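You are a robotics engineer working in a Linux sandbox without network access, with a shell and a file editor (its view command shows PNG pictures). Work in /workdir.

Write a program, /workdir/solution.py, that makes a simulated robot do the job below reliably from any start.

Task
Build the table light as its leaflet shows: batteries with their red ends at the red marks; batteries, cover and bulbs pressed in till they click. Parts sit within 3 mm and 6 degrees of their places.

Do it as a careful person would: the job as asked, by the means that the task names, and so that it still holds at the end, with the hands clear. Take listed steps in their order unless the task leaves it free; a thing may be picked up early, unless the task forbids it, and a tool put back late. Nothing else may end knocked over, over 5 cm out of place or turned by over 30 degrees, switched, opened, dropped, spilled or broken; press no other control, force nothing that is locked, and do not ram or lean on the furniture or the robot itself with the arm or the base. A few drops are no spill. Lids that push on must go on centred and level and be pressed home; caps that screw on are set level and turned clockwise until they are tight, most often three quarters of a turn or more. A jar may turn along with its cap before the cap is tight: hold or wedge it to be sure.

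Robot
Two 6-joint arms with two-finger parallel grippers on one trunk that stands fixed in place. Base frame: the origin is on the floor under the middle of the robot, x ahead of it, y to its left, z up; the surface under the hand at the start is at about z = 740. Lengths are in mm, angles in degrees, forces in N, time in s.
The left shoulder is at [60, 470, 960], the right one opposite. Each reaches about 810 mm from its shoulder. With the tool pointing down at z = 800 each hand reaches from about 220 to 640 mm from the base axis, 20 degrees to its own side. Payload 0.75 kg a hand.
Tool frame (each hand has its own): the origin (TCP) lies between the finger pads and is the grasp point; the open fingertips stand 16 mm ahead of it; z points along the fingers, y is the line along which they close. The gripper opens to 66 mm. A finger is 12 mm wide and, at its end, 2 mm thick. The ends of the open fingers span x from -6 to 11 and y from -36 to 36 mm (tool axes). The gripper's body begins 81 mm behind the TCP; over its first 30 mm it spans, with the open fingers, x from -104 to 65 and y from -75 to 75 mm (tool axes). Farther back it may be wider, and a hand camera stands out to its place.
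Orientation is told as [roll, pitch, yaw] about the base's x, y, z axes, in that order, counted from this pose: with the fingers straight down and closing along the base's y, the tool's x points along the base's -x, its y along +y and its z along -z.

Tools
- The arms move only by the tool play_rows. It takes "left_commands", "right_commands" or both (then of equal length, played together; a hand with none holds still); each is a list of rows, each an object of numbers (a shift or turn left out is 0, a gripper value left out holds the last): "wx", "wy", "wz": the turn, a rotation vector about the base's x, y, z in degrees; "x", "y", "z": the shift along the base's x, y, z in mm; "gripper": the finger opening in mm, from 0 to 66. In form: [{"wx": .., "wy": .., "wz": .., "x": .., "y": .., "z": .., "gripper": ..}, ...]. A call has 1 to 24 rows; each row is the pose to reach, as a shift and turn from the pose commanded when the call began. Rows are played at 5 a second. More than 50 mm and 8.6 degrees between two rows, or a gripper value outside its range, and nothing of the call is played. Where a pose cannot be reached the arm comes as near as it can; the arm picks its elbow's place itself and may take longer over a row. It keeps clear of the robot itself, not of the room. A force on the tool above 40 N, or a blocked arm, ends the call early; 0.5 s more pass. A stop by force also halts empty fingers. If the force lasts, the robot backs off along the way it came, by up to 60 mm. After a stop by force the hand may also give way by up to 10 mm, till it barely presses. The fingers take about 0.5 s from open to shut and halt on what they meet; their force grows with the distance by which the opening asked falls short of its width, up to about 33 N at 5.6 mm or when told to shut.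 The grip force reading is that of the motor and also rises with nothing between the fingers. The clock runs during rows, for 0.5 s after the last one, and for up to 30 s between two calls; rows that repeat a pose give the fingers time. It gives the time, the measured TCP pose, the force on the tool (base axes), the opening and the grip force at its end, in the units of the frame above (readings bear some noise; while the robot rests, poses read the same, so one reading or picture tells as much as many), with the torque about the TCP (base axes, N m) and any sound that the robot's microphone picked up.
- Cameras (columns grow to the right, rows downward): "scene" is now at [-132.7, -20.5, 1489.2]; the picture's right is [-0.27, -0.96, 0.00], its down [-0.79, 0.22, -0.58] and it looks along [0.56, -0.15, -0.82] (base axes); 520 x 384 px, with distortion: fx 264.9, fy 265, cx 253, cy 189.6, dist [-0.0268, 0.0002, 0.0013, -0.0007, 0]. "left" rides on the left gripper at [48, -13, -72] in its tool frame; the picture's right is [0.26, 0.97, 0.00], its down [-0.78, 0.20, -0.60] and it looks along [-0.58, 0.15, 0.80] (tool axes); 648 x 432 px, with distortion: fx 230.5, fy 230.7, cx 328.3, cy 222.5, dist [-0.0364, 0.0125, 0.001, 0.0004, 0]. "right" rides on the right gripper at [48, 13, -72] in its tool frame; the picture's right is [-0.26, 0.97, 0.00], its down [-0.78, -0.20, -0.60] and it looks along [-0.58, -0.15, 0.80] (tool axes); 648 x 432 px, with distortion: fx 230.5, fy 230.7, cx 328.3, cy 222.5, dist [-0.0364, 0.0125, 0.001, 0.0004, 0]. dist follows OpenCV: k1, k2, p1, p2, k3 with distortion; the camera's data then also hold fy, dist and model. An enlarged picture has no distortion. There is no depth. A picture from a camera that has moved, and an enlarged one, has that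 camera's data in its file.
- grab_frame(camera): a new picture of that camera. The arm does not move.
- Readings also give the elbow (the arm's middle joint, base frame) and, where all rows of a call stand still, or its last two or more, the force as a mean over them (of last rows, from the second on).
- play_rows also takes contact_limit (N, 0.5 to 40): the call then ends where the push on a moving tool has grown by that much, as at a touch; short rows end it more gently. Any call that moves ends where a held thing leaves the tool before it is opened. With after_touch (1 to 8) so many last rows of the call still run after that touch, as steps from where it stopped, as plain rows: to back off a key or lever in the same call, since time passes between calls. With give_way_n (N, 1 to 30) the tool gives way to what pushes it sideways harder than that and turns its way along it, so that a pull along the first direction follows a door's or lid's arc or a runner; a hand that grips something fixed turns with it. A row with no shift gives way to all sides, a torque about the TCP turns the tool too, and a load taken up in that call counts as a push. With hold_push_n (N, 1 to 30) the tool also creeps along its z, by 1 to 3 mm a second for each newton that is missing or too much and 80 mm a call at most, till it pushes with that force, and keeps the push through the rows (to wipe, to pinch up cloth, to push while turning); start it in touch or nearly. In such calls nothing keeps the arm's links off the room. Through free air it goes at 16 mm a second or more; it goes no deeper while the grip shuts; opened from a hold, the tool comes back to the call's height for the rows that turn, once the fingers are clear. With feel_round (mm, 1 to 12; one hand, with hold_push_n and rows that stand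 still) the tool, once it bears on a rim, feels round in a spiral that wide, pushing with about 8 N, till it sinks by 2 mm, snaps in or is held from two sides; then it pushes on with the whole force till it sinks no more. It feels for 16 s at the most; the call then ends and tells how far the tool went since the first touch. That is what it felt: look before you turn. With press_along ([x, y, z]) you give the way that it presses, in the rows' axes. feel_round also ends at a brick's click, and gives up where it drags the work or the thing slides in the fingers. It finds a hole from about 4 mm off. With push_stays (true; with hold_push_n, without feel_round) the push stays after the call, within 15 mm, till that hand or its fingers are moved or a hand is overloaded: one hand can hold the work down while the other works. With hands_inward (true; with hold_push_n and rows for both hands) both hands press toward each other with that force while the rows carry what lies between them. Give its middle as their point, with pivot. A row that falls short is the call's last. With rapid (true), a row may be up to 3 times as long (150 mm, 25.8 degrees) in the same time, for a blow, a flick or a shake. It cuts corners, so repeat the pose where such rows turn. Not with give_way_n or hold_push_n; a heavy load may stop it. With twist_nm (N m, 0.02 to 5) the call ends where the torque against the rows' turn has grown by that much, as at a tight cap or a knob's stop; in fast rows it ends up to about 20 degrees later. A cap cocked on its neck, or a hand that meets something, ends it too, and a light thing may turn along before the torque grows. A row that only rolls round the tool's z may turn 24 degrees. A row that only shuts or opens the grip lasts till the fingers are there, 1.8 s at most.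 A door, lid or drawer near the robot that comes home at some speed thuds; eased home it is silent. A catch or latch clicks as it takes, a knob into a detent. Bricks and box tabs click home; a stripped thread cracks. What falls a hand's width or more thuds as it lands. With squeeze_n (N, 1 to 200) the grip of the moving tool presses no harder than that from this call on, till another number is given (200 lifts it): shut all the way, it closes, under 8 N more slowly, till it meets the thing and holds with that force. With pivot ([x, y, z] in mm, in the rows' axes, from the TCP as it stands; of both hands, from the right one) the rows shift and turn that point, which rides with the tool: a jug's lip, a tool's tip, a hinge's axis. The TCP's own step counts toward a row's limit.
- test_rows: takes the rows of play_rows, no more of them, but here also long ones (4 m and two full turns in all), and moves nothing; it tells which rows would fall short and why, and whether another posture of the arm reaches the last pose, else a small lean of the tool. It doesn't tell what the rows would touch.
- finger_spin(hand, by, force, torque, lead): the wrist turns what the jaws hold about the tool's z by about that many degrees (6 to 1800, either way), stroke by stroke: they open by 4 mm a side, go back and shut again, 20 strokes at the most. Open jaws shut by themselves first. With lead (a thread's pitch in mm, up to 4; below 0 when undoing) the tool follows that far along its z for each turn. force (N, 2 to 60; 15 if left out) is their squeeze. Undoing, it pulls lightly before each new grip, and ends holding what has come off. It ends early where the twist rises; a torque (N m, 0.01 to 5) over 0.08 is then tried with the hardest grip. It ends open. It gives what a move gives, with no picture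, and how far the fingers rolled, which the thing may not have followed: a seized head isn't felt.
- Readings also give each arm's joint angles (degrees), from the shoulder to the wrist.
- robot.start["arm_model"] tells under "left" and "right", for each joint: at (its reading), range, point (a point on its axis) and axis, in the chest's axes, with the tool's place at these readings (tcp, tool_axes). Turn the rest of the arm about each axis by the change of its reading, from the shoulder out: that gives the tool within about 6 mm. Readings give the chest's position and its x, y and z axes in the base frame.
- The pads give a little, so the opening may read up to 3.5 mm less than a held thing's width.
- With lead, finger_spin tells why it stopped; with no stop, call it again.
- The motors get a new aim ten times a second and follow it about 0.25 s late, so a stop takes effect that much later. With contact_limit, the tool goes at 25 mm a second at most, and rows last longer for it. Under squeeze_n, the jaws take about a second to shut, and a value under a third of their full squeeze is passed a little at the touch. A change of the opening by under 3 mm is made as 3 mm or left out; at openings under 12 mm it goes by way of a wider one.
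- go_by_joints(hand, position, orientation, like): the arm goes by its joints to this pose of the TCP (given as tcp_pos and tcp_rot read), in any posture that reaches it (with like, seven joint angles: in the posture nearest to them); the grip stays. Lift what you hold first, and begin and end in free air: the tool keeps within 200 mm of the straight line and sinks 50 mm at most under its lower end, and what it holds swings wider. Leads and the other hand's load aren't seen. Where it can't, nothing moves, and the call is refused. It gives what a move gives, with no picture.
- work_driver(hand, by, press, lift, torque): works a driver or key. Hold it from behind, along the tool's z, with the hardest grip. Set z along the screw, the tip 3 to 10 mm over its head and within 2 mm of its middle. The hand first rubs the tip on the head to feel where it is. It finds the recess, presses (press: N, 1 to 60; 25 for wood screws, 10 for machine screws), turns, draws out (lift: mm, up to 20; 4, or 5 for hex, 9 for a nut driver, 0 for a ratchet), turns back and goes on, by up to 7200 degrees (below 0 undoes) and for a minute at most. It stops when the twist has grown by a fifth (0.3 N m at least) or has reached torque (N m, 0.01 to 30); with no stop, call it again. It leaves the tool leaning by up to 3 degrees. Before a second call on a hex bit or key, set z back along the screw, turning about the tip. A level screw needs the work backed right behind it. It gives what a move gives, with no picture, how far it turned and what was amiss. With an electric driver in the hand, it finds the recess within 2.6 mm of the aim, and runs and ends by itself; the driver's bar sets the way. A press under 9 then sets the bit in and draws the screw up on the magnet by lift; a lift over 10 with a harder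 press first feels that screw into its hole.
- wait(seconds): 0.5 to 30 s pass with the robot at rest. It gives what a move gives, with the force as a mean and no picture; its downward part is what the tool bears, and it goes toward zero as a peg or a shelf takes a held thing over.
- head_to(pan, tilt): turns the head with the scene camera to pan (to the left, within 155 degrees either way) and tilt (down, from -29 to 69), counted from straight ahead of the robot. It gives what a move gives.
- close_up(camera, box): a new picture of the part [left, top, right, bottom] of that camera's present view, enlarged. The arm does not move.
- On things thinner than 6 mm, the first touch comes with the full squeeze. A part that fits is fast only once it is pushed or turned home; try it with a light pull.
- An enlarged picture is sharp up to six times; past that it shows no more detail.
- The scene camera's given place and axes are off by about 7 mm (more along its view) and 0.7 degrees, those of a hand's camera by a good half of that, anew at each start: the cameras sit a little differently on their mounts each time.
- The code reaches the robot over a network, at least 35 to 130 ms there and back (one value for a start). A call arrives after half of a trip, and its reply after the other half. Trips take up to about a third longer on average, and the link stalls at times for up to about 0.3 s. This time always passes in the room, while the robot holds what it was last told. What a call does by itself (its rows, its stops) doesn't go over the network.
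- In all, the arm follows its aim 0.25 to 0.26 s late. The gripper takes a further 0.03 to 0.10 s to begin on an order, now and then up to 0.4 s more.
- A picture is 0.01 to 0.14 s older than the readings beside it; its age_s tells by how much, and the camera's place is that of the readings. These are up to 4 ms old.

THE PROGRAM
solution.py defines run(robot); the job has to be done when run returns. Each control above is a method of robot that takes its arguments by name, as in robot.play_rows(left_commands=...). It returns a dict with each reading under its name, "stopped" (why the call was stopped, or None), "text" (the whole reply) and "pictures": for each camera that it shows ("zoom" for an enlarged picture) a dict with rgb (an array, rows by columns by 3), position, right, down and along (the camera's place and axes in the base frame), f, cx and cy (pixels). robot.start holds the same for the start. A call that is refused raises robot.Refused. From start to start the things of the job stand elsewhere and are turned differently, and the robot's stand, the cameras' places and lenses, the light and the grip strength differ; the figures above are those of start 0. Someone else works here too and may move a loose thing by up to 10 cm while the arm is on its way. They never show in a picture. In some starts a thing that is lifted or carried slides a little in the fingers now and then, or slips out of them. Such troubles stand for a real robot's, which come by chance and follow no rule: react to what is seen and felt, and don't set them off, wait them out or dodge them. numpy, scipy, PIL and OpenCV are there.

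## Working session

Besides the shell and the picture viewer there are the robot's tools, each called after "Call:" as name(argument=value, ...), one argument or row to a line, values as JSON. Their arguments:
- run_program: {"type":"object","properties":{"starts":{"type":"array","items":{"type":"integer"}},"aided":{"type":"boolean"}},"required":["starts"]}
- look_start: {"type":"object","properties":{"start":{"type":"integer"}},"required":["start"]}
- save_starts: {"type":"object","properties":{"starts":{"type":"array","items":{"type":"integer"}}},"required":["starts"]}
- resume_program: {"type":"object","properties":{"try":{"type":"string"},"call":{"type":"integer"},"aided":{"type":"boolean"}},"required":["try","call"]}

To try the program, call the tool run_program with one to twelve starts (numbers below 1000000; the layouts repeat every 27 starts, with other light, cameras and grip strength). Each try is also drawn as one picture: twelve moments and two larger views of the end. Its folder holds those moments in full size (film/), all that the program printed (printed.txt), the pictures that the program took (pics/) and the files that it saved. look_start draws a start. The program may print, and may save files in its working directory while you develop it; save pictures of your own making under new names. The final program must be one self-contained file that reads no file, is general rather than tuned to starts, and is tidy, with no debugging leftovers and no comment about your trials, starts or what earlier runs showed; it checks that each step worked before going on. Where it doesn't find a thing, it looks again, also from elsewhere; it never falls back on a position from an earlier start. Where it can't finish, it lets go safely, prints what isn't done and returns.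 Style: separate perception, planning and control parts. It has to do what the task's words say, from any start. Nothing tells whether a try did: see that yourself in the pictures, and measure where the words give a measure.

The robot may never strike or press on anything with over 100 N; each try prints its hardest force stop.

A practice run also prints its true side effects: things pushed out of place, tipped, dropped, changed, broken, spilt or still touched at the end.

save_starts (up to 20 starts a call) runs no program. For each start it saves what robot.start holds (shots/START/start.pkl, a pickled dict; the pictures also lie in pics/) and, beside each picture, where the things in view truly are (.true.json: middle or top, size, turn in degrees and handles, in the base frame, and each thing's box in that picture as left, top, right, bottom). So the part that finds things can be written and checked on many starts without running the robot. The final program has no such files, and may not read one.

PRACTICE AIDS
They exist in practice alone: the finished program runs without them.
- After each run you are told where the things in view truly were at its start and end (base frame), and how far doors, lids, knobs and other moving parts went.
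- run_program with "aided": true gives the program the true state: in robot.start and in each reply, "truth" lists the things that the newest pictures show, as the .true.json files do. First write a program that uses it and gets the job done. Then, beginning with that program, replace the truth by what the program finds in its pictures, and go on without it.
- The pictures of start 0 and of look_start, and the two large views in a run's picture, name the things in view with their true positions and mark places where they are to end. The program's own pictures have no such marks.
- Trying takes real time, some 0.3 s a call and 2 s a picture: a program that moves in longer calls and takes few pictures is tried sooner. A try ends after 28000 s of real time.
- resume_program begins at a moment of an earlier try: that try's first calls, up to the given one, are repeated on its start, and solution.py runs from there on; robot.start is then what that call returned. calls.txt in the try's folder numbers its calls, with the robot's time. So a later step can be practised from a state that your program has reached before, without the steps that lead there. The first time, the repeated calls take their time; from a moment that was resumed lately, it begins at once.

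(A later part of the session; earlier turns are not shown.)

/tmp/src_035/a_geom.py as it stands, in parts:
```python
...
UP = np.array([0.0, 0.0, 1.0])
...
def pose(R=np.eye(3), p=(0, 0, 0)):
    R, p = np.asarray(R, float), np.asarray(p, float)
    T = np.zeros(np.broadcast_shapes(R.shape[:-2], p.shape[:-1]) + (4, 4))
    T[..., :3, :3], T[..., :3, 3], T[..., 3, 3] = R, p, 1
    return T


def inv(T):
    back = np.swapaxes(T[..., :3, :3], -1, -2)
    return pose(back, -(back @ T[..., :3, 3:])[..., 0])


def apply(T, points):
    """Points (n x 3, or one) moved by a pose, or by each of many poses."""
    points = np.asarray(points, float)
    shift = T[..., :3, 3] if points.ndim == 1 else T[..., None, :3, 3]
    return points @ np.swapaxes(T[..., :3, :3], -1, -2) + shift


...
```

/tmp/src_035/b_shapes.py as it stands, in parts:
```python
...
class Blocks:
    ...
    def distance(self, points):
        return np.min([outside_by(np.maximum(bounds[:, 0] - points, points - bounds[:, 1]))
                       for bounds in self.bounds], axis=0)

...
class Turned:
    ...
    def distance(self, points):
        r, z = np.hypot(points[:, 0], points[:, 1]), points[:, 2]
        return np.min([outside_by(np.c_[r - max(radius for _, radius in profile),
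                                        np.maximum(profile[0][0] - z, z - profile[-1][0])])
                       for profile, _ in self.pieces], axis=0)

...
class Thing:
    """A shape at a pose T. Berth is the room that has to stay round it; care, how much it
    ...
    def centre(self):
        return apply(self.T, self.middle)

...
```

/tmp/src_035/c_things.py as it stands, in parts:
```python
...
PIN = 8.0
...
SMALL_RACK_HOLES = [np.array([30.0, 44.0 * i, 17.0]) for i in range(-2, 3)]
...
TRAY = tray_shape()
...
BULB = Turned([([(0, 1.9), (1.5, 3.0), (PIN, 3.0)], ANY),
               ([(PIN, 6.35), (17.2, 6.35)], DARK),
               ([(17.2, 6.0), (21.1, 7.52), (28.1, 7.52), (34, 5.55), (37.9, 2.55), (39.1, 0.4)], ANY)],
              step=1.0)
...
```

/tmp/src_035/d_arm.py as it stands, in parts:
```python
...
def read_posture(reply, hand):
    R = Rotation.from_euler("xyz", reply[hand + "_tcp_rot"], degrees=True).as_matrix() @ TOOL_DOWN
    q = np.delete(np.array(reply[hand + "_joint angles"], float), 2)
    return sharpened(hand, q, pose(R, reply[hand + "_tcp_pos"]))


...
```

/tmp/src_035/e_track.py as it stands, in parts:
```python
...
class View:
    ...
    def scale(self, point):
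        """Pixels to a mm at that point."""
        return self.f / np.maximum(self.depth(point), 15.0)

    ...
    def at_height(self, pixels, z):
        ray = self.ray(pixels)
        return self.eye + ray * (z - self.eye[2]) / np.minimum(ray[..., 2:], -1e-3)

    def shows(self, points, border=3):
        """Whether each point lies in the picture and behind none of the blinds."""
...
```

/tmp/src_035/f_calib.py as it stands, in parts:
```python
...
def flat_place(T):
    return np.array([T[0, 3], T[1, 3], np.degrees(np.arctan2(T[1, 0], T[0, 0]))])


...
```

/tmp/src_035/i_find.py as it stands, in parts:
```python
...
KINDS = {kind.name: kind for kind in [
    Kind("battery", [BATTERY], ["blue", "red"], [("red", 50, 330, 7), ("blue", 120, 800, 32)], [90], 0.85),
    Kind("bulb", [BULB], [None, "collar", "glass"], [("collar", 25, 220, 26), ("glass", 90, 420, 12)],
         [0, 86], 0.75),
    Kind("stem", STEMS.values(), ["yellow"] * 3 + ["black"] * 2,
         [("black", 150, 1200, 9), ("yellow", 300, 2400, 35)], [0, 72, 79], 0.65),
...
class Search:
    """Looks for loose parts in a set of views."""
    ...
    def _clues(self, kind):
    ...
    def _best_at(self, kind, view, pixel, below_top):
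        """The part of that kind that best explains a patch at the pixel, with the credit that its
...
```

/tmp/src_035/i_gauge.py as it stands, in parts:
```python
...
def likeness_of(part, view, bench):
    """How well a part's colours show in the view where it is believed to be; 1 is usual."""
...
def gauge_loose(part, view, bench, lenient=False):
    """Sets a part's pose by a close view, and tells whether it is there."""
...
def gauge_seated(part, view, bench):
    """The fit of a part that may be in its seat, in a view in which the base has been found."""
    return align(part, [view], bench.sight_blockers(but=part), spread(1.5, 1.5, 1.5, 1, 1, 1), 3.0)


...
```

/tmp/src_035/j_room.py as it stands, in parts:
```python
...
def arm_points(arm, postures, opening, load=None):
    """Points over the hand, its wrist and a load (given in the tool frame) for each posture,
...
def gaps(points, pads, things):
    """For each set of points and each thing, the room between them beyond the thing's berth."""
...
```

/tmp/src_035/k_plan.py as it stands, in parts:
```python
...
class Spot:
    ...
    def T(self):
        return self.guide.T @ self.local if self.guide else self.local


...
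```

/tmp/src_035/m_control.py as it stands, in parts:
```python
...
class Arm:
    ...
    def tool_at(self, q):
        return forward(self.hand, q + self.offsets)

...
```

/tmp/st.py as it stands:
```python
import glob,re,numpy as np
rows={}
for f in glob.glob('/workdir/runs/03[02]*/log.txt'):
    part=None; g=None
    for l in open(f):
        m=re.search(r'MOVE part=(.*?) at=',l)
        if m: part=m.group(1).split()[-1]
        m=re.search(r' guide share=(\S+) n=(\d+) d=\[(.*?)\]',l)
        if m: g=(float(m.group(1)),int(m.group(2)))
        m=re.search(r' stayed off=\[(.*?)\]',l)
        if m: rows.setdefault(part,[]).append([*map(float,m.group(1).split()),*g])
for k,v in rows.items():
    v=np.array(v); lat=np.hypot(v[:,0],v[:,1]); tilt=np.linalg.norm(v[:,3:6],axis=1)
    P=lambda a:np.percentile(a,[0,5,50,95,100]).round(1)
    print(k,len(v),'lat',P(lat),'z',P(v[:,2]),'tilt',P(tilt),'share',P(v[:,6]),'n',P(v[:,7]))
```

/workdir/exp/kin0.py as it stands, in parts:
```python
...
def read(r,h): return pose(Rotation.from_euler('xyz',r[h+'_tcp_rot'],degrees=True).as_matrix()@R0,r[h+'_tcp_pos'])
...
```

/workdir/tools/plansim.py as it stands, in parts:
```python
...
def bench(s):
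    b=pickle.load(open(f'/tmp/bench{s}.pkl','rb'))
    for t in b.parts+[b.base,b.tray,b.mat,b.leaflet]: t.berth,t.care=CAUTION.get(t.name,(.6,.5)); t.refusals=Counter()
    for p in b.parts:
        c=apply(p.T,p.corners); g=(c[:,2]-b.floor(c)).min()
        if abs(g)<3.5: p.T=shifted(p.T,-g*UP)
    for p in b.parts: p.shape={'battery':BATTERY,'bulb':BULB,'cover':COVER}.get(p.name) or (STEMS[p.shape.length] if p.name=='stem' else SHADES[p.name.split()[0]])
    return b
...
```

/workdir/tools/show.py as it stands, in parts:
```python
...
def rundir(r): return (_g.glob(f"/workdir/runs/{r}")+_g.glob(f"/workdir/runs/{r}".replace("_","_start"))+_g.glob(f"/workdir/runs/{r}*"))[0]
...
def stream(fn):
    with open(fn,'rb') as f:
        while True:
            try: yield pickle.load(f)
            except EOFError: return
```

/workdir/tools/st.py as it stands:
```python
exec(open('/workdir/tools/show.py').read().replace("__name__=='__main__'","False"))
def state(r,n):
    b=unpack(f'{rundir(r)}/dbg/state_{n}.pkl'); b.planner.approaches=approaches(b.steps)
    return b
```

```bash
cd /workdir && cat > /tmp/g.py <<'EOF'
exec(open('/workdir/tools/st.py').read())
def gapsat(r,n,c0,c1,hand):
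    b=state(r,n); bench=b.bench; arm=[a for a in b.crew.arms if a.hand==hand][0]
    things=[p for p in bench.loose]
    for c,k,a,rep in stream(rundir(r)+'/dbg/calls.pkl'):
        if c0<=c<=c1 and hand+'_tcp_pos' in rep:
            q=read_posture(rep,hand); w=rep[hand+'_width']; T=arm.tool_at(q)
            pts,pads=arm_points(arm,q[None],w); room=gaps(pts,pads,things)[0]; o=np.argsort(room)[:3]
            def where(t):
                d=t.distance(pts[0])-pads; return apply(inv(T),pts[0][d.argmin()]).round()
            print(c,k[:5],T[:3,3].round(1),'w',w,'f',rep[hand+'_ft_force'],rep.get('heard',''),[(things[i].name[:4],*things[i].centre[:2].round().astype(int).tolist(),round(float(room[i]),1),where(things[i]).astype(int).tolist()) for i in o if room[i]<15])
    print(T[:3,:3].round(2), q.round())
if __name__!='x':
    gapsat('035_75',103,107,124,'right')
    gapsat('035_76',129,133,143,'left')
EOF
python3 /tmp/g.py | cut -c1-250
```

```text
107 play_ [327.3 118.8 799.7] w 25.6 f [0.9, 1.8, 1.5]  []
108 play_ [332.8 117.2 789. ] w 25.6 f [-4.9, -8.7, 1.7]  []
109 play_ [331.2 118.7 780.2] w 25.6 f [-4.4, -9.6, 1.9]  [('batt', 333, 129, 14.3, [-2, 13, 16])]
110 play_ [331.5 119.4 778.5] w 25.6 f [-3.6, -5.9, 1.9]  [('batt', 333, 129, 13.1, [-2, 13, 16])]
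111 play_ [330.6 118.3 779. ] w 25.6 f [-4.0, -8.0, 1.2]  [('batt', 333, 129, 12.8, [-2, 13, 16])]
112 play_ [331.  118.7 780.7] w 25.6 f [-4.5, -8.1, -0.1]  [('batt', 333, 129, 14.7, [-2, 13, 16])]
113 play_ [332.  120.4 779.2] w 25.6 f [-6.1, -10.2, 2.0]  [('batt', 333, 129, 13.1, [-2, -13, 16])]
114 play_ [331.  119.1 780. ] w 25.6 f [0.1, 0.0, -0.5]  [('batt', 333, 129, 14.0, [-1, 13, 16])]
115 play_ [331.1 119.  780.1] w 25.6 f [0.4, -1.0, -1.9]  [('batt', 333, 129, 14.1, [-2, 13, 16])]
116 play_ [331.1 118.4 779.9] w 25.6 f [-2.1, -4.2, -0.4]  [('batt', 333, 129, 13.7, [-2, 13, 16])]
117 play_ [331.2 118.6 780.2] w 25.6 f [-0.6, -2.5, -1.9]  [('batt', 333, 129, 14.1, [-2, 13, 16])]
118 play_ [333.2 120.8 769.2] w 25.6 f [-4.7, -9.9, 1.3]  [('batt', 333, 129, 6.7, [-2, -13, 16]), ('bulb', 376, 125, 9.1, [-4, 18, 10])]
119 play_ [333.1 121.1 760.5] w 25.6 f [-4.7, -10.8, 1.9]  [('bulb', 376, 125, 3.9, [-6, 20, 4]), ('batt', 333, 129, 4.0, [5, 13, 16])]
120 play_ [333.7 122.  758.6] w 25.3 f [-7.4, -12.8, 4.5]  [('bulb', 376, 125, 2.7, [-6, 20, 4]), ('batt', 333, 129, 4.5, [-3, 13, 11])]
121 play_ [334.  122.7 758.6] w 25.3 f [-3.4, -6.4, 4.7]  [('bulb', 376, 125, 2.6, [-6, 20, 4]), ('batt', 333, 129, 4.9, [8, -13, 16])]
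122 play_ [333.9 123.3 758.1] w 12.8 f [-5.3, -10.0, 4.2] thud [('batt', 333, 129, -1.4, [9, -6, 16]), ('bulb', 376, 125, 6.1, [-9, 18, -4])]
123 play_ [328.2 117.  795. ] w 12.8 f [5.7, 10.5, -3.5] thud, thud, thud, thud []
[[-0.51  0.86 -0.04]
 [ 0.79  0.48  0.38]
 [ 0.35  0.16 -0.92]] [ 62.  60.  45.  14.  57. 115.]
133 play_ [537.8 406.2 789.4] w 26.1 f [0.9, -0.1, 2.3]  []
134 play_ [537.3 405.9 781.9] w 26.1 f [0.5, 0.4, 2.2]  [('batt', 536, 401, 12.8, [9, -13, 16])]
135 play_ [536.9 405.7 781.5] w 26.1 f [-1.9, -0.8, 1.6]  [('batt', 536, 401, 12.8, [9, -13, 16])]
136 play_ [539.1 406.1 779.6] w 26.1 f [-6.7, -0.6, 2.2]  [('batt', 536, 401, 10.1, [9, -13, 16])]
137 play_ [538.9 406.5 767.7] w 26.1 f [-4.9, -1.2, 1.8]  [('batt', 536, 401, 2.9, [9, -13, 16])]
138 play_ [540.1 406.7 764.7] w 26.2 f [-6.1, 0.2, 5.4]  [('batt', 536, 401, 1.3, [8, -13, 16])]
139 play_ [541.8 407.  762.9] w 25.9 f [-4.2, -0.6, 4.8]  [('batt', 536, 401, -0.7, [10, -13, 13])]
140 play_ [539.5 406.9 759.8] w 25.9 f [5.8, 1.9, 0.6]  [('batt', 536, 401, 1.6, [5, -13, 13])]
141 play_ [538.4 407.1 760. ] w 12.8 f [2.3, -0.2, 0.5] thud [('batt', 536, 401, -3.8, [5, -6, 13])]
142 play_ [536.2 406.8 802.3] w 12.8 f [6.0, 0.3, -3.8]  []
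[[-0.    1.   -0.03]
 [ 0.78 -0.02 -0.63]
 [-0.63 -0.03 -0.77]] [  -8.   43.   84.   44.   68. -118.]
```

```bash
cd /workdir && ls runs/035_start76/film | tr '\n' ' '; python3 - <<'EOF'
import cv2,numpy as np,glob
a=[cv2.imread(f) for f in ['runs/035_start75/film/02_162s.png','runs/035_start75/film/03_240s.png']+sorted(glob.glob('runs/035_start76/film/0[23]*'))]
print(a[0].shape)
a=[cv2.resize(x,None,fx=700/x.shape[1],fy=700/x.shape[1]) for x in a]
cv2.imwrite('v/a.png',np.vstack([np.hstack(a[:2]),np.hstack(a[2:])]))
EOF
ls runs/035_start75/pics | awk -F_ '$1>=100 && $1<=150' | grep png | tr '\n' ' '; ls runs/035_start76/pics | awk -F_ '$1>=100 && $1<=185' | grep png | tr '\n' ' '
```

```text
00_0s.png 01_44s.png 02_129s.png 03_207s.png 04_315s.png 05_470s.png 06_618s.png 07_769s.png 08_950s.png 09_1150s.png 10_1335s.png 11_1527s.png (400, 640, 3)
101_zoom.png 104_zoom.png 106_zoom.png 125_zoom.png 145_zoom.png 147_zoom.png 149_zoom.png 106_zoom.png 109_zoom.png 111_zoom.png 128_zoom.png 140_zoom.png 143_zoom.png 153_zoom.png 166_zoom.png 168_zoom.png 170_zoom.png 182_zoom.png 
```

View /workdir/v/a.png

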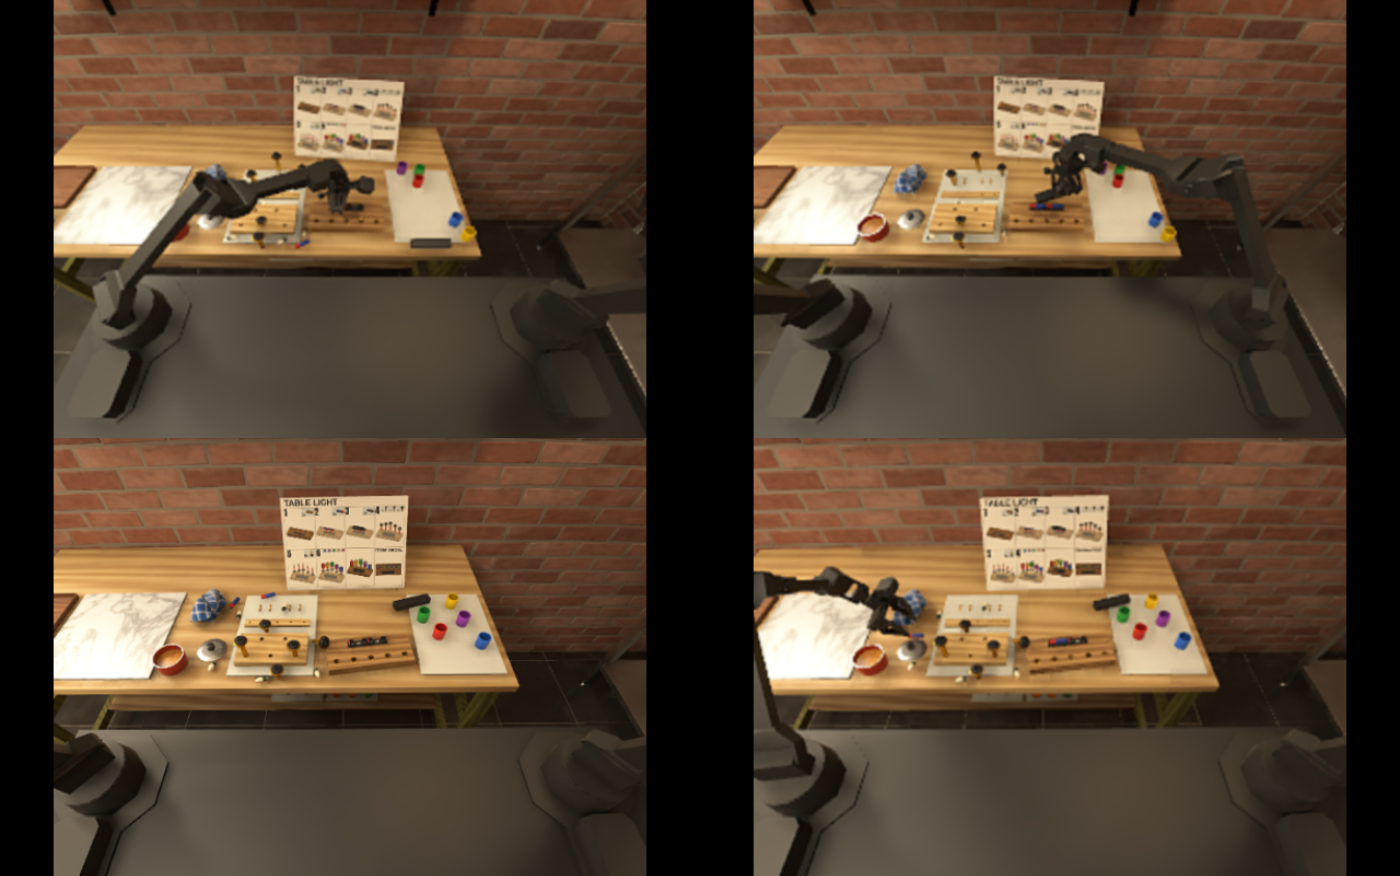

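```bash
cd /workdir && python3 - <<'EOF'
import cv2,numpy as np,glob
def crop(f,x0,y0,x1,y1): return cv2.resize(cv2.imread(f)[y0:y1,x0:x1],None,fx=3,fy=3,interpolation=cv2.INTER_CUBIC)
A=[crop(f,185,150,325,250) for f in sorted(glob.glob('runs/035_start75/film/0[123]*'))]
B=[crop(f,165,140,305,240) for f in sorted(glob.glob('runs/035_start76/film/0[234]*'))]
cv2.imwrite('v/a.png',np.vstack([np.hstack(A),np.hstack(B)]))
EOF
cat > /tmp/t.py <<'EOF'
exec(open('/workdir/tools/st.py').read())
b=state('035_76',107)
for t in b.bench.clutter: print(t.name,t.centre.round(),t.corners.min(0).round(),t.corners.max(0).round(),t.berth)
print([(p.name,p.centre.round(),p.T[:3,2].round(2)) for p in b.bench.loose if p.name=='bulb'], flat_place(b.bench.tray.T))
b=state('035_75',103)
print([(p.name,p.centre.round(),p.T[:3,2].round(2)) for p in b.bench.loose if p.name in('bulb','battery')], flat_place(b.bench.tray.T), TRAY.bounds[0])
EOF
python3 /tmp/t.py
```

```text
clutter [477. 401. 757.] [-35. -31.   0.] [35. 31. 35.] -6.0
clutter [569. 555. 765.] [-138.  -44.    0.] [138.  44.  49.] -6.0
clutter [676. 454. 765.] [-66. -44.   0.] [66. 44. 50.] -6.0
[('bulb', array([658., 195., 756.]), array([ 0.96, -0.27,  0.11])), ('bulb', array([631., 346., 747.]), array([ 1.  , -0.08,  0.02])), ('bulb', array([373., 230., 747.]), array([-0.31,  0.95,  0.07])), ('bulb', array([395.,  76., 748.]), array([-0.94, -0.33,  0.11])), ('bulb', array([422., 384., 748.]), array([-0.96,  0.24,  0.11]))] [557.22 211.1   -0.06]
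[('bulb', array([338., 193., 755.]), array([-0.68,  0.73,  0.1 ])), ('bulb', array([638., 340., 756.]), array([-0.98, -0.15,  0.14])), ('bulb', array([350., 361., 756.]), array([ 0.2 , -0.97,  0.11])), ('bulb', array([495., 288., 755.]), array([-0.05, -1.  ,  0.05])), ('bulb', array([376., 125., 747.]), array([-1.  , -0.03,  0.09])), ('battery', array([333., 129., 747.]), array([-0.5 ,  0.86,  0.01]))] [505.61 263.56  -0.04] [[-170.  170.]
 [-125.  125.]
 [   0.    8.]]
```

View /workdir/v/a.png

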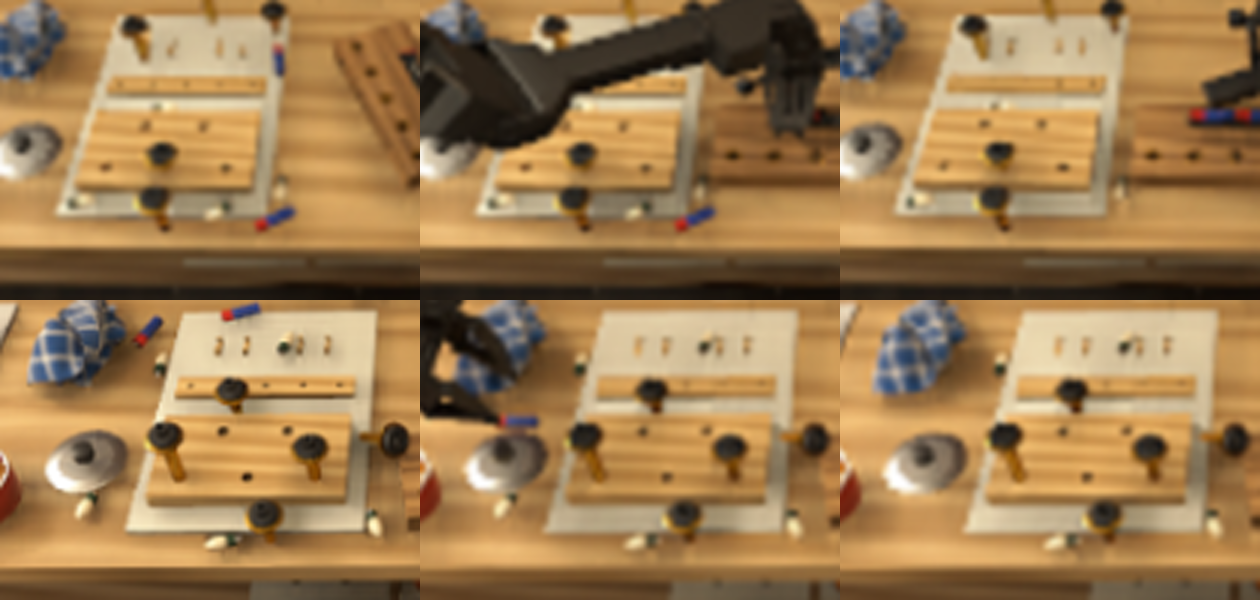

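```bash
cd /workdir && grep -n "CAUTION" -A4 src/b_shapes.py | head -12; grep -n "def find_clutter" -A32 src/i_find.py; ls runs | cut -d_ -f1 | sort | uniq -c | awk '{printf "%s:%s ",$2,$1}'; echo; for f in runs/02[5-9]*/log.txt runs/03*/log.txt; do awk -v f=${f:5:12} '/ MOVE /{m=$4" "$5" "$6" "$7" "$8" "$9} / (grip|topfrom|lined|held|travel) /{l=$4} /thud/ && $2!=""{ if(m!=last) print f,$2,$3,m,"after",l; last=m}' $f; done
```

```text
200:CAUTION = {"stem": (2.0, 1.5), "leaflet": (3.0, 2.0), "mat": (-1.5, 0.3), "tray": (-1.0, 0.4), "base": (0.0, 0.3)}
201-
202-
203-class Thing:
204-    """A shape at a pose T. Berth is the room that has to stay round it; care, how much it
--
210:        usual = CAUTION.get(name, (0.6, 0.5))
211-        self.berth, self.care = (usual[0] if berth is None else berth), (usual[1] if care is None else care)
212-        corners = np.vstack([solid.corners for solid in shape.solids])
213-        self.middle = (corners.min(axis=0) + corners.max(axis=0)) / 2
214-        self.reach = np.linalg.norm(corners - self.middle, axis=1).max()
239:    def find_clutter(self):
240-        """Adds a heap for each big thing on the bench that the first view shows and the kit lacks."""
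241-        painting, bench = self.paintings[0], self.bench
242-        foreign = painting.share("mat", "black", "red", "green", "purple", "blue") > 0.5
243-        foreign = foreign.astype(np.uint8)
244-        for thing in (bench.tray, bench.mat):
245-            outline = painting.view.project(apply(thing.T, thing.shape.solids[0].corners * [1.02, 1.03, 1]))
246-            cv2.fillConvexPoly(foreign, cv2.convexHull(outline.astype(np.int32)), 0)
247-        x, y = bench.tray.centre[:2]
248-        zone = [(x + dx, side, TABLE_Z) for dx in (-150, 230) for side in (bench.mat.centre[1], y + 410)]
249-        cv2.fillConvexPoly(foreign, cv2.convexHull(
250-            painting.view.project(apply(bench.leaflet.T, bench.leaflet.corners)).astype(np.int32)), 0)
251-        foreign &= cv2.fillConvexPoly(0 * foreign, cv2.convexHull(painting.view.project(zone).astype(np.int32)), 1)
252-        for blob in blobs(painting.view, tidy_mask(foreign, 9, 21), TABLE_Z + 15):
253-            if blob.area > 3800:
254-                bench.clutter.append(heap(blob))
255-
256-    def _is_new(self, part):
257-        """Whether the part takes room that no known thing takes."""
258-        axis = apply(part.T, np.linspace(0.2, 0.8, 5)[:, None] * part.shape.length * UP)
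259-        return self.bench.holds(part.centre) and all(other.distance(axis).min() > 2 for other in self.bench.parts)
260-
261-    def _keep(self, part):
262-        for painting in self.paintings:
263-            painting.blank(part)
264-        self.bench.parts.append(part)
265-        return part
266-
267-    def _clues(self, kind):
268-        for paint, least, most, below_top in kind.clues:
269-            for painting in self.paintings:
270-                view = painting.view
271-                for blob in blobs(view, tidy_mask(painting.share(paint) > 0.5, 5, 3), TABLE_Z + 20):
003:1 004:1 005:4 006:3 007:3 008:1 009:1 010:1 011:3 012:1 013:12 014:1 015:1 016:1 017:1 018:1 019:1 020:1 021:1 022:1 023:1 024:1 025:1 026:1 027:6 028:12 029:1 030:12 031:1 032:12 033:12 034:12 035:12 
028_start18/ c566 764s MOVE part=bulb at=[585 304 756] arm=left after held
028_start4/l c564 776s MOVE part=bulb at=[526 149 755] arm=left after held
028_start4/l c620 857s MOVE part=bulb at=[431 337 755] arm=left after held
030_start26/ thud  MOVE part=stem at=[624 409 778] arm=left after STOP
030_start31/ c748 976s MOVE part=bulb at=[431 338 755] arm=left after topfrom
030_start40/ c349 497s MOVE part=stem at=[392 124 758] arm=left after lined
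030_start44/ c748 1059s MOVE part=bulb at=[324 283 774] arm=left after held
032_start28/ c494 669s MOVE part=bulb at=[411 -71 846] arm=right after held
033_start37/ c620 812s MOVE part=bulb at=[412 88 755] arm=left after topfrom
033_start85/ thud  MOVE part=bulb at=[407 216 755] arm=left after STOP
034_start49/ thud, thud MOVE part=bulb at=[374 230 748] arm=left after STOP
035_start75/ c122 190s MOVE part=battery at=[333 129 747] arm=right after lined
035_start76/ c141 219s MOVE part=battery at=[536 401 747] arm=left after held
```

```bash
cd /workdir && sed -n 110,316p src/n_scout.py
```

```text
        view = self.eyes.from_head(apply(leaflet.T, [(0, y, z) for y in (-215, 215) for z in (-5, 300)]))
        leaflet.T = track(leaflet, [view], (), spread(4, 4, 4, 0.5, 0.5, 1)).T
        self.leaflet_seen = (view, inv(view.T) @ leaflet.T)
        reading = read_leaflet(view, leaflet)
        note('leaflet', view, [leaflet], reading=reading)  #D
        return reading and building_steps(*reading)

    def _side_of(self, arm):
        """The mat on an arm's side, and spots all over the ground where parts of that side may be."""
        mat, ys = (self.bench.tray, (-240, 201)) if arm.hand == "left" else (self.bench.mat, (-160, 201))
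        return mat, apply(mat.T, [(x, y, 10) for x in range(-200, 201, 40) for y in range(*ys, 40)])

    def _cover(self, views, spots):
        """How well the views show each spot; each steep view adds 1."""
        return sum((view.shows(spots) * np.clip((unit(view.eye - spots)[:, 2] - 0.6) / 0.3, 0, 1)
                    for view in views if view.source[0] != "scene"), np.zeros(len(spots)))

    def _tour(self, arms, calibrating=False):
        for arm in arms:
            mat = self._side_of(arm)[0]
            for k, (x, distance, lean) in enumerate(SIDE_STOPS):
                self.look_at(arm, apply(mat.T, (x, 0, 15)), distance, lean, mat, calibrating)
                if calibrating and k == 0:
                    self._sight_fingers(arm, mat)
                if calibrating and k % 2 == 0:
                    self.look_at(arm, self.bench.base.centre, *BASE_STOPS[k // 2], self.bench.base, True)

    def _sight_fingers(self, arm, mat):
        """Finds where the hand's camera sits, by how its fingers show against the bright mat."""
        ends = [(x, y, z) for x in (-15, 18) for y in (-52, 52) for z in (-14, 20)]
        q = np.vstack([self._viewpoints(arm, apply(mat.T, (x, y, 0)), 235, 40)
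                       for x in (-70, 0, 70) for y in (-60, 60)])
        eyes = (arm.tool_at(q) @ arm.mount)[:, None, :3, 3]
        rays = apply(arm.tool_at(q), JAWS.marks[::10, :3]) - eyes
        behind = eyes + rays * (eyes[..., 2:] - TABLE_Z) / np.maximum(-rays[..., 2:], 1)
        costs = outside_by(np.abs(apply(inv(mat.T), behind)[..., :2]) - (150, 105)).clip(0).mean(axis=1)
        views = []
        for _ in range(4):
            best = q[(costs + np.abs(q - arm.q).max(axis=1) / 40).argmin()]
            costs += 25 * np.exp(-np.abs(q - best).max(axis=1) / 30)
            self.crew.travel(arm, best, self.ceiling, FULL_OPENING)
            views.append(self.eyes.from_hand(arm, apply(arm.tool, ends)))
            fit = find_fingers(views, arm.said_mount)
            note('fingers', views[-1], share=fit.share, n=fit.count, off=twist_between(np.eye(4), fit.T))  #D
            if fit.share > 0.98 - 0.04 * len(views) and len(views) > 1:
                break
        self.calibration.sight_fingers(arm.hand, arm.said_mount, fit)

    @property
    def ceiling(self):
        """What a hand keeps clear of while it looks round."""
        return [ROOF, TRUNK, Thing("leaflet", LEAFLET, self.bench.leaflet.T, berth=25.0)]

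    def _viewpoints(self, arm, target, distance, lean):
        q = np.vstack([viewpoints(arm, target, distance * k, lean) for k in (1, 1.25)])
        return q[arm_gaps(arm, q, FULL_OPENING, self.ceiling).min(axis=1) > 0] if len(q) else q

    def look_at(self, arm, target, distance, lean, mark=None, calibrating=False):
        """Takes a view of the target from above; None if the arm finds no place for that."""
        bench, calibration = self.bench, self.calibration
        q = self._viewpoints(arm, target, distance, lean)
        if not len(q):
            return None
        spots = apply(mark.T, mark.corners) if mark is bench.base else self._side_of(arm)[1]
        spots = spots if mark else target + 50 * directions(20) * [1, 1, 0.3]
        eyes = (arm.tool_at(q) @ arm.mount)[:, None, :3, 3]
        cover = in_sight(arm, q, spots, FULL_OPENING) * np.clip((unit(eyes - spots)[..., 2] - 0.6) / 0.3, 0, 1)
        score = (3 if mark is bench.base else 20) * (cover * 0.3 ** self._cover(self.views, spots)).mean(axis=1)
        score -= np.abs(q - arm.q).max(axis=1) / 100
        if calibrating:
            score += [calibration.gain((arm.hand, each, forward(arm.hand, each) @ arm.said_mount), target, mark.name)
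                      for each in q]
        self.crew.travel(arm, q[score.argmax()], self.ceiling, FULL_OPENING)
        view = self.eyes.from_hand(arm, np.vstack([target, spots[in_sight(arm, arm.q[None], spots, FULL_OPENING)[0]]]), 0.55)
        sighted = [self._sight(view, thing) for thing in sorted(self.marks, key=lambda thing: thing is not mark)]
        note('tour', view, self.marks, hand=arm.hand, q=arm.q.round(), ok=sighted)  #D
        if any(sighted) or not calibrating:
            self.views.append(view)
        return view

    def _sight(self, view, mark):
        """Betters the calibration by a landmark, if the view shows enough of it."""
        calibration = self.calibration
        if len(visible_edges(view, mark.shape, mark.T)) < 50 or view.scale(mark.centre) < 0.7:
            return False
        doubt = 2 * calibration.doubt(view.source, mark.centre, mark.name)
        fit = align(mark, [view], (), doubt + spread(3, 3, 3, 1, 1, 1), 2, track(mark, [view], (), doubt).T)
        if fit.share < 0.6 or fit.count < 50:
            return False
        calibration.sight(view, mark.name, fit)
        calibration.solve()
        for thing in self.marks:
            thing.T = calibration.landmark(thing.name)
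        for each in (view, *self.views):
            each.T = calibration.camera(each.source)
        leaflet_view, seen = self.leaflet_seen
        self.bench.leaflet.T = calibration.camera(leaflet_view.source) @ seen
        return True

    def _search(self, rounds=3):
        """Finds the loose parts in the views, and looks again where some are missing or doubtful."""
        bench, checked = self.bench, []
        for more in range(rounds, -1, -1):
            bench.parts = [part for part in bench.parts if part not in bench.loose or part.credit > TRUSTED
                           or not self._cover(self.views, part.centre[None])[0]]
            search = Search(bench, self.views)
            if "cover" in bench.missing():
                search.find_cover()
            for name in sorted(set(bench.missing()) & set(KINDS), key=lambda name: -KINDS[name].stencils[0].shape.radius):
                search.find(KINDS[name], bench.missing()[name])
            for part in bench.loose:
                bench.settle(part)
            doubtful = [part.centre for part in bench.loose if part.credit <= TRUSTED
                        and all(np.linalg.norm(part.centre - point) > 25 for point in checked)]
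            note('search', missing=bench.missing(), doubtful=' '.join(f'{p.name[:6]}{p.centre[:2].round()}{p.credit:.2f}' for p in bench.loose if p.credit <= .55))  #D
            if not more or not (doubtful or bench.missing()):
                break
            for point in doubtful[:3]:
                checked.append(point)
                self._look_closer(point)
            for arm in self._arms_for(bench.missing()):
                spots = self._side_of(arm)[1]
                for _ in range(2):
                    nearby = np.linalg.norm(spots[:, None] - spots, axis=2) < 70
                    self._look_closer(spots[(nearby @ 0.2 ** self._cover(self.views, spots)).argmax()])

    def _arms_for(self, names):
        hands = {"right" if name == "cover" or "shade" in name else "left" for name in names}
        return [arm for arm in self.crew.arms if arm.hand in hands]

    def _look_closer(self, point):
        """A view of the point from the nearer empty hand that can take one, or None."""
        arms = sorted(self.crew.arms, key=lambda arm: np.linalg.norm(SHOULDER[arm.hand] - point))
        return next(filter(None, (self.look_at(arm, point, 230, 45) for arm in arms if arm.load is None)), None)

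    def finds(self, part):
        """Whether a closer look shows the part about where it is on the map."""
        view = self._look_closer(part.centre)
        return view is not None and gauge_loose(part, view, self.bench)

    def seek(self, lost):
        """Seeks a part that is not where it was: round there first, then all over the bench."""
        bench, known = self.bench, self.bench.loose
        self.views = [self._find_fixtures()]
        bench.forget(lost)
        self._check_seats(self.views[0])
        if lost.name in bench.missing():
            self._look_closer(np.r_[lost.centre[:2], TABLE_Z + 15])
            self._search(rounds=1)
        if lost.name in bench.missing() or any(part.credit <= TRUSTED for part in bench.loose if part not in known):
            self.take_stock()
        for part in bench.loose:
            if part.shape is lost.shape and np.linalg.norm(part.centre - lost.centre) < 12:
                part.credit, part.refusals = FOUND_AGAIN, lost.refusals

    def take_stock(self):
        """Forgets the loose parts, and finds everything afresh."""
        bench = self.bench
        self.views = [self._find_fixtures()]
        bench.parts = bench.riders
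        self._check_seats(self.views[0])
        self._tour(self._arms_for(bench.missing()))
        self._search()

    def look_over(self):
        """Finds the base and the mats again, and checks what is on the base."""
        self._check_seats(self._find_fixtures())

    def _find_fixtures(self):
        """Brings the base and the mats on the map to where an overview shows them; gives that."""
        bench = self.bench
        self.crew.park(bench.obstacles())
        for pan, tilt in HEAD_POSES:
            self.eyes.aim_head(pan, tilt)
            view = self.eyes.overview()
            fit = refind_base(view, Joined([bench.base, *bench.riders]), bench.base.T)
            note('base', view, [Thing('base', Joined([bench.base, *bench.riders]), fit.T)], share=fit.share, place=flat_place(fit.T)) if fit else None  #D
            if fit:
                bench.move_base(on_table(view, fit.T))
                for mat in (bench.tray, bench.mat):
                    fit = refind_mat(view, mat)
                    note('mat', name=mat.name, share=fit and fit.share, d=fit and flat_place(on_table(view, fit.T)) - flat_place(mat.T)) if not fit or np.linalg.norm(twist_between(mat.T, on_table(view, fit.T))) > 1.5 else None  #D
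                    if fit:
                        bench.move_mat(mat, on_table(view, fit.T))
                return view
        raise Trouble("the base cannot be found")

    def _check_seats(self, view):
        """Puts the map right where a lost part stands in a seat, or where one has left its seat."""
        bench = self.bench
        for seat in bench.seats:
            if not seat.part and seat.name in set(bench.missing()) & set(KINDS) and not (seat.on and not seat.on.part):
                part = Thing(seat.name, seat.shape, shifted(bench.base.T @ seat.T, 2 * seat.clicks * UP))
                fit = gauge_seated(part, view, bench)
                note('checkfree', name=seat.name, share=fit.share, n=fit.count) if fit.share > .4 else None  #D
                if fit.count > 45 and fit.share > 0.62 and likeness_of(part, view, bench) > 0.35:
                    bench.parts.append(part)
                    if not seat.clicks:
                        bench.seat(part, seat)
        for seat in reversed(bench.seats):
            if seat.part and not seat.clicks:
                fit = gauge_seated(seat.part, view, bench)
                note('check', name=seat.name, share=fit.share, n=fit.count) if fit.share < .65 else None  #D
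                if fit.count > 45 and fit.share < 0.4 and not self.finds(seat.part):
                    print(f"A {seat.name} has left its place.")
                    bench.forget(seat.part)
        bench.move_base(bench.base.T)
```

```bash
cd /workdir && sed -n 118,238p src/i_find.py; sed -n 267,331p src/i_find.py
```

```text
    paper = points[::97]
    painting = Painting(view, paper, np.full(paper.shape, 0.9), [leaflet])
    likely, found = PAINT_TABLE[painting.codes_at(points)].reshape(*up.shape, -1), []
    for colour in SHADES:
        count, _, sizes, middles = cv2.connectedComponentsWithStats(
            tidy_mask(likely[..., PAINT[colour]] > 0.5, 5, 9))
        if count < 2:
            return None
        found.append((*middles[1 + sizes[1:, cv2.CC_STAT_AREA].argmax()] / 2, colour))
    along, height, colours = zip(*sorted(found))
    if np.abs(np.diff(along) / np.mean(np.diff(along)) - 1).max() > 0.35:
        return None
    ranks = np.argsort(np.argsort(np.array(height) + ROW_SLOPE * np.array(along)))
    return colours, [KIT_STEMS[rank] for rank in ranks]


def find_fingers(views, said_mount):
    """The fit of a hand's open fingers, in its tool frame with the camera where it is said to be."""
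    own = [View(view.rgb, view.f, view.centre, said_mount) for view in views]
    jaws = Thing("jaws", JAWS, np.eye(4))
    J = lever(said_mount[:3, 3], jaws.centre) @ block_diag(said_mount[:3, :3], said_mount[:3, :3])
    doubt = J @ spread(3.5, 3.5, 6, 0.4, 0.4, 0.4) @ J.T
    starts = [slide_pose(view, jaws, pose(p=depth * said_mount[:3, 2]), (), 10, 0.8)
              for view in own for depth in range(-15, 16, 3)]
    starts.sort(key=lambda start: -start[0])
    return max((align(jaws, own, (), doubt, 2.0, start) for _, start in starts[:5]), key=lambda fit: fit.share)


def on_axis(origin, axis):
    """A pose at the origin whose z is the axis."""
    return pose(rot(turn_between(UP, axis)), origin)


def directions(count):
    """So many directions, spread evenly; the first is straight up."""
    z, turn = np.linspace(1, -1, count), 2.39996 * np.arange(count)
    return np.c_[np.sqrt(1 - z * z) * np.cos(turn), np.sqrt(1 - z * z) * np.sin(turn), z]


def heap(blob):
    """A stand-in for an unknown thing, as wide as its patch and narrowing upward."""
    half, height = np.array([blob.length, blob.width]) / 2, min(0.45 * blob.width, 80)
    steps = [((-k * half[0], k * half[0]), (-k * half[1], k * half[1]), (0, h * height))
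             for k, h in ((0.8, 0.35), (0.6, 1.0))]
    return Thing("clutter", Blocks([], plain=steps), flat_pose(*blob.centre[:2], blob.yaw), berth=-6.0)


class Kind:
    """A kind of turned part: a stencil for each of its sizes; the patches that give one away, as
    (paint, least and most area, distance from the part's top); the tilts at which it comes to
    rest; and the likeness that it usually has."""

    def __init__(self, name, shapes, paints, clues, rests, usual, hollow=0.0):
        self.name, self.clues, self.rests, self.usual = name, clues, np.array(rests, float), usual
        self.stencils = [Stencil(shape, paints, hollow) for shape in shapes]

    def rested(self, axes):
        """The axes, tipped to the nearest tilt at which the part rests."""
        tilt = np.radians(self.rests[np.abs(angle_between(axes, UP)[:, None] - self.rests).argmin(axis=1)])
        return np.c_[unit(axes[:, :2]) * np.sin(tilt)[:, None], np.cos(tilt)]


KINDS = {kind.name: kind for kind in [
    Kind("battery", [BATTERY], ["blue", "red"], [("red", 50, 330, 7), ("blue", 120, 800, 32)], [90], 0.85),
    Kind("bulb", [BULB], [None, "collar", "glass"], [("collar", 25, 220, 26), ("glass", 90, 420, 12)],
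         [0, 86], 0.75),
    Kind("stem", STEMS.values(), ["yellow"] * 3 + ["black"] * 2,
         [("black", 150, 1200, 9), ("yellow", 300, 2400, 35)], [0, 72, 79], 0.65),
    *[Kind(colour + " shade", [shape], [colour], [(colour, 400, 3200, 20)], [0, 90], 0.8, hollow=17.0)
      for colour, shape in SHADES.items()]]}


def refit(part, views, others, doubt):
    """The best fit of a part's edges, begun where it is believed to be or with it at rest there."""
    axis = KINDS[part.name].rested(part.T[None, :3, 2])[0]
    at_rest = twist_pose(np.r_[0, 0, 0, turn_between(part.T[:3, 2], axis)], part.centre) @ part.T
    return max((align(part, views, others, doubt, 4.0, start) for start in (at_rest, part.T)),
               key=lambda fit: fit.share)


class Search:
    """Looks for loose parts in a set of views."""

    def __init__(self, bench, views):
        self.bench, self.chance = bench, np.random.default_rng(0)
        scenery = (bench.tray, bench.base, bench.leaflet)
        self.paintings = [Painting(view, *bench.swatches(), scenery) for view in views]
        for painting in self.paintings:
            painting.blank(bench.base, bench.base.shape.solids[1:])
            for part in bench.parts:
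                painting.blank(part)

    def find(self, kind, wanted):
        """Adds up to so many parts of the kind to the bench, and gives them."""
        found, doubtful = [], []
        for view, pixel, below_top in self._clues(kind):
            if len(found) == wanted:
                break
            part = self._best_at(kind, view, pixel, below_top)
            if part is not None and self._is_new(part):
                (found if part.credit > SURE else doubtful).append(part)
                if part.credit > SURE:
                    self._keep(part)
        for part in sorted(doubtful, key=lambda part: -part.credit):
            if len(found) < wanted and part.credit > LIKELY and self._is_new(part):
                found.append(self._keep(part))
        self.rejected = [part for part in doubtful if self._is_new(part)]  #D
        return found

    def find_cover(self):
        views, fits = [painting.view for painting in self.paintings], []
        for painting in self.paintings:
            for blob in blobs(painting.view, tidy_mask(painting.share("black", "collar") > 0.5, 7, 7), TABLE_Z + 20):
                if 95 < blob.length < 170 and 22 < blob.width < 70 and not any(fit.share > 0.75 for fit in fits):
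                    cover = Thing("cover", COVER, flat_pose(*blob.centre[:2], blob.yaw, self.bench.floor(blob.centre)))
                    fits.append(align(cover, views, self.bench.sight_blockers(), spread(8, 8, 4, 3, 3, 6), 9.0))
        fit = max(fits, key=lambda fit: fit.share * min(fit.count, 100), default=None)
        if fit is None or fit.share < 0.5:
            return []
        return [self._keep(Thing("cover", COVER, fit.T))]

    def _clues(self, kind):
        for paint, least, most, below_top in kind.clues:
            for painting in self.paintings:
                view = painting.view
                for blob in blobs(view, tidy_mask(painting.share(paint) > 0.5, 5, 3), TABLE_Z + 20):
                    area = cv2.contourArea(blob.outline.astype(np.float32)) / view.scale(blob.centre) ** 2
                    u, v = blob.outline.astype(int).T
                    if least < area < most and np.mean(painting.codes[v, u] == UNSEEN) < 0.6:
                        yield view, blob.pixel, below_top

    def _afloat(self, shape, tops, axes):
        """How far the part would be above what is under it, and above the table."""
        z, r = np.array([spot for profile, _ in shape.pieces for spot in profile], float).T
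        spots = tops[:, None] + (z[:, None] - shape.length) * axes[:, None]
        lowest = spots[..., 2] - r * np.sqrt(np.maximum(1 - axes[:, 2:] ** 2, 0))
        floor = np.minimum(self.bench.floor(spots), np.where(axes[:, 2:] > 0.9, TABLE_Z + MAT_TOP, np.inf))
        return (lowest - floor).min(axis=1), lowest.min(axis=1) - TABLE_Z

    def _score(self, kind, stencil, paintings, tops, axes):
        """The likeness, lowered where the part would lean, float or lie within the table or a rack."""
        over_floor, over_table = self._afloat(stencil.shape, tops, axes)
        amiss = np.clip(over_floor - 2, 0, 20) / 40 + np.maximum(-over_table - 2, 0) / 15
        amiss += np.clip(-over_floor - 8, 0, 12) / 15
        amiss += 0.07 * np.minimum(angle_between(axes, kind.rested(axes)) / 6, 1)
        return stencil.likeness(paintings, tops - stencil.shape.length * axes, axes) / (1 + amiss)

    def _best_at(self, kind, view, pixel, below_top):
        """The part of that kind that best explains a patch at the pixel, with the credit that its
        colours and its edges give it."""
        heights = np.arange(TABLE_Z + 5, TABLE_Z + 45 + kind.stencils[-1].shape.length - below_top, 6)
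        anchors = np.array([view.at_height(pixel, z) for z in heights])
        paintings = [painting for painting in self.paintings if painting.view.shows(anchors).any()]
        ways = directions(110)[:55 + 55 * ("shade" not in kind.name)]
        axes = np.repeat(ways, len(anchors), axis=0)
        tops = np.tile(anchors, (len(ways), 1)) + below_top * axes
        score = kind.stencils[0].likeness(paintings, tops - kind.stencils[0].shape.length * axes, axes)
        best = (score - 0.0005 * tops[:, 2]).argmax()
        if score[best] < 0.25:
            return None
        climbs = [self._climb(kind, stencil, paintings, tops[best], axes[best]) for stencil in kind.stencils]
        favour = {part: 1.0 if self.bench.needs(part.shape) else 0.8 for _, part in climbs}
        parts, least = [], 0.9 * max(score * favour[part] for score, part in climbs)
        for score, part in climbs:
            views = [painting.view for painting in paintings if painting.view.shows(part.centre).any()]
            if score > 0.3 and score * favour[part] > least and views:
                fit = refit(part, views, self.bench.sight_blockers(), spread(3, 3, 3, 7, 7, 7))
                part.T, part.credit = fit.T, min(score / kind.usual, 1) ** 1.5 * fit.share
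                part.dbg=(round(score/kind.usual,2),round(fit.share,2))  #D
                parts.append(part)
        return max(parts, key=lambda part: part.credit * favour[part], default=None)

    def _climb(self, kind, stencil, paintings, top, axis):
        """Betters a pose by trying others round it; half of them are put at rest."""
        length = stencil.shape.length
        for size in (5.0, 4.0, 3.0, 2.0, 1.3, 0.8):
            steps = size * np.vstack([np.zeros(6), self.chance.normal(size=(119, 6)) * 0.7])
            axes = unit(length * axis + steps[:, :3] - 1.5 * steps[:, 3:])
            tops = top + steps[:, :3]
            rested = kind.rested(axes[60:])
            tops[60:] += min(length, 40) / 2 * (rested - axes[60:])
            axes[60:] = rested
            tops[90:, 2] -= self._afloat(stencil.shape, tops[90:], axes[90:])[0]
            score = self._score(kind, stencil, paintings, tops, axes)
            top, axis = tops[score.argmax()], axes[score.argmax()]
        return score.max(), Thing(kind.name, stencil.shape, on_axis(top - length * axis, axis))
```

```bash
cd /workdir && grep -n "SURE\b.*=\|LIKELY.*=\|TRUSTED.*=\|FOUND_AGAIN.*=\|SMALL_RACK_HOLES\|^PIN\|PIN =" src/*.py | head; ls runs/035_start76/dbg | awk -F_ '$1>=958 && $1<=1020' | tr '\n' ' '; cat > /tmp/t.py <<'EOF'
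exec(open('/workdir/tools/st.py').read())
b=state('035_76',869); bench=b.bench
print([(p.name,p.centre.round()) for p in bench.loose]); views=b.scout.views
for hole in SMALL_RACK_HOLES:
    out=[]
    for v in views:
        p=Thing('bulb',BULB,pose(p=apply(bench.tray.T,hole)-PIN*UP))
        if not v.shows(p.centre[None])[0]: continue
        f=gauge_seated(p,v,bench); T0=p.T; p.T=f.T; l=likeness_of(p,v,bench); p.T=T0
        g=gauge_loose(p,v,bench)
        out.append(f'{v.source[0][0]}{v.scale(p.centre):.1f}:{f.share:.2f}/{f.count}/{l:.2f}/{int(g)}')
    print(apply(bench.tray.T,hole).round(),' '.join(out))
S=Search(bench,views); k=KINDS['bulb']
for v,px,bt in S._clues(k):
    w=v.at_height(px,770)
    if np.hypot(w[0]-585,w[1]-125)<30:
        p=S._best_at(k,v,px,bt); print(v.source[0],w.round(),bt,p and (p.centre.round(),p.T[:3,2].round(2),p.credit,p.dbg))
EOF
python3 /tmp/t.py
```

```text
src/c_things.py:19:PIN = 8.0
src/c_things.py:24:SMALL_RACK_HOLES = [np.array([30.0, 44.0 * i, 17.0]) for i in range(-2, 3)]
src/c_things.py:50:    marks += [circle_edges(hole, 3.6, DARK, 14) for hole in SMALL_RACK_HOLES]
src/i_find.py:8:FOUND_AGAIN, SURE, TRUSTED, LIKELY = 2.0, 0.65, 0.47, 0.28  # grades of a part's credit
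src/k_plan.py:362:        holes, depth = {"stem": (RACK_HOLES, PEG), "bulb": (SMALL_RACK_HOLES, PIN)}.get(part.name, ([], 0))
0958_base.pkl 0962_tour.pkl 0965_tour.pkl 0968_tour.pkl 0971_tour.pkl 0974_tour.pkl 0977_tour.pkl 0980_tour.pkl 0983_tour.pkl 0989_tour.pkl 0992_base.pkl 0995_tour.pkl 0998_tour.pkl 1001_tour.pkl 1004_tour.pkl 1007_tour.pkl 1010_tour.pkl 1013_tour.pkl 1016_tour.pkl [('blue shade', array([ 491., -424.,  769.])), ('purple shade', array([ 586., -385.,  769.])), ('green shade', array([ 605., -261.,  768.])), ('red shade', array([ 532., -299.,  768.])), ('yellow shade', array([ 669., -367.,  769.]))]
[585. 124. 757.] s1.3:0.96/114/0.45/1 l1.1:0.77/78/0.34/1 l1.0:0.93/110/0.32/1 l1.3:0.82/96/0.36/1
[585. 168. 757.] s1.3:0.09/114/0.15/0 l1.1:0.33/81/0.10/0 l1.0:0.37/86/0.16/0 l1.2:0.26/82/0.10/0
[586. 212. 757.] s1.3:0.13/114/0.15/0 l1.1:0.42/79/0.11/0 l1.0:0.35/92/0.21/0 l0.9:0.49/88/0.19/0 l1.2:0.35/79/0.15/0
[586. 256. 757.] s1.3:0.14/114/0.13/0 l1.0:0.48/77/0.19/0 l1.0:0.61/77/0.22/0 l0.9:0.49/88/0.17/0 l1.1:0.33/75/0.14/0
[586. 300. 757.] s1.3:0.12/114/0.16/0 l1.0:0.32/79/0.17/0 l1.0:0.43/61/0.29/1 l0.9:0.41/108/0.18/0 l1.1:0.43/77/0.16/0
scene [587. 124. 770.] 12 (array([586., 119., 759.]), array([-0.12,  0.42,  0.9 ]), np.float64(0.17058713320238417), (np.float64(0.42), 0.62))
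left [583. 122. 770.] 12 (array([584., 124., 770.]), array([-0.02, -0.  ,  1.  ]), np.float64(0.22655188055425374), (np.float64(0.42), 0.82))
```

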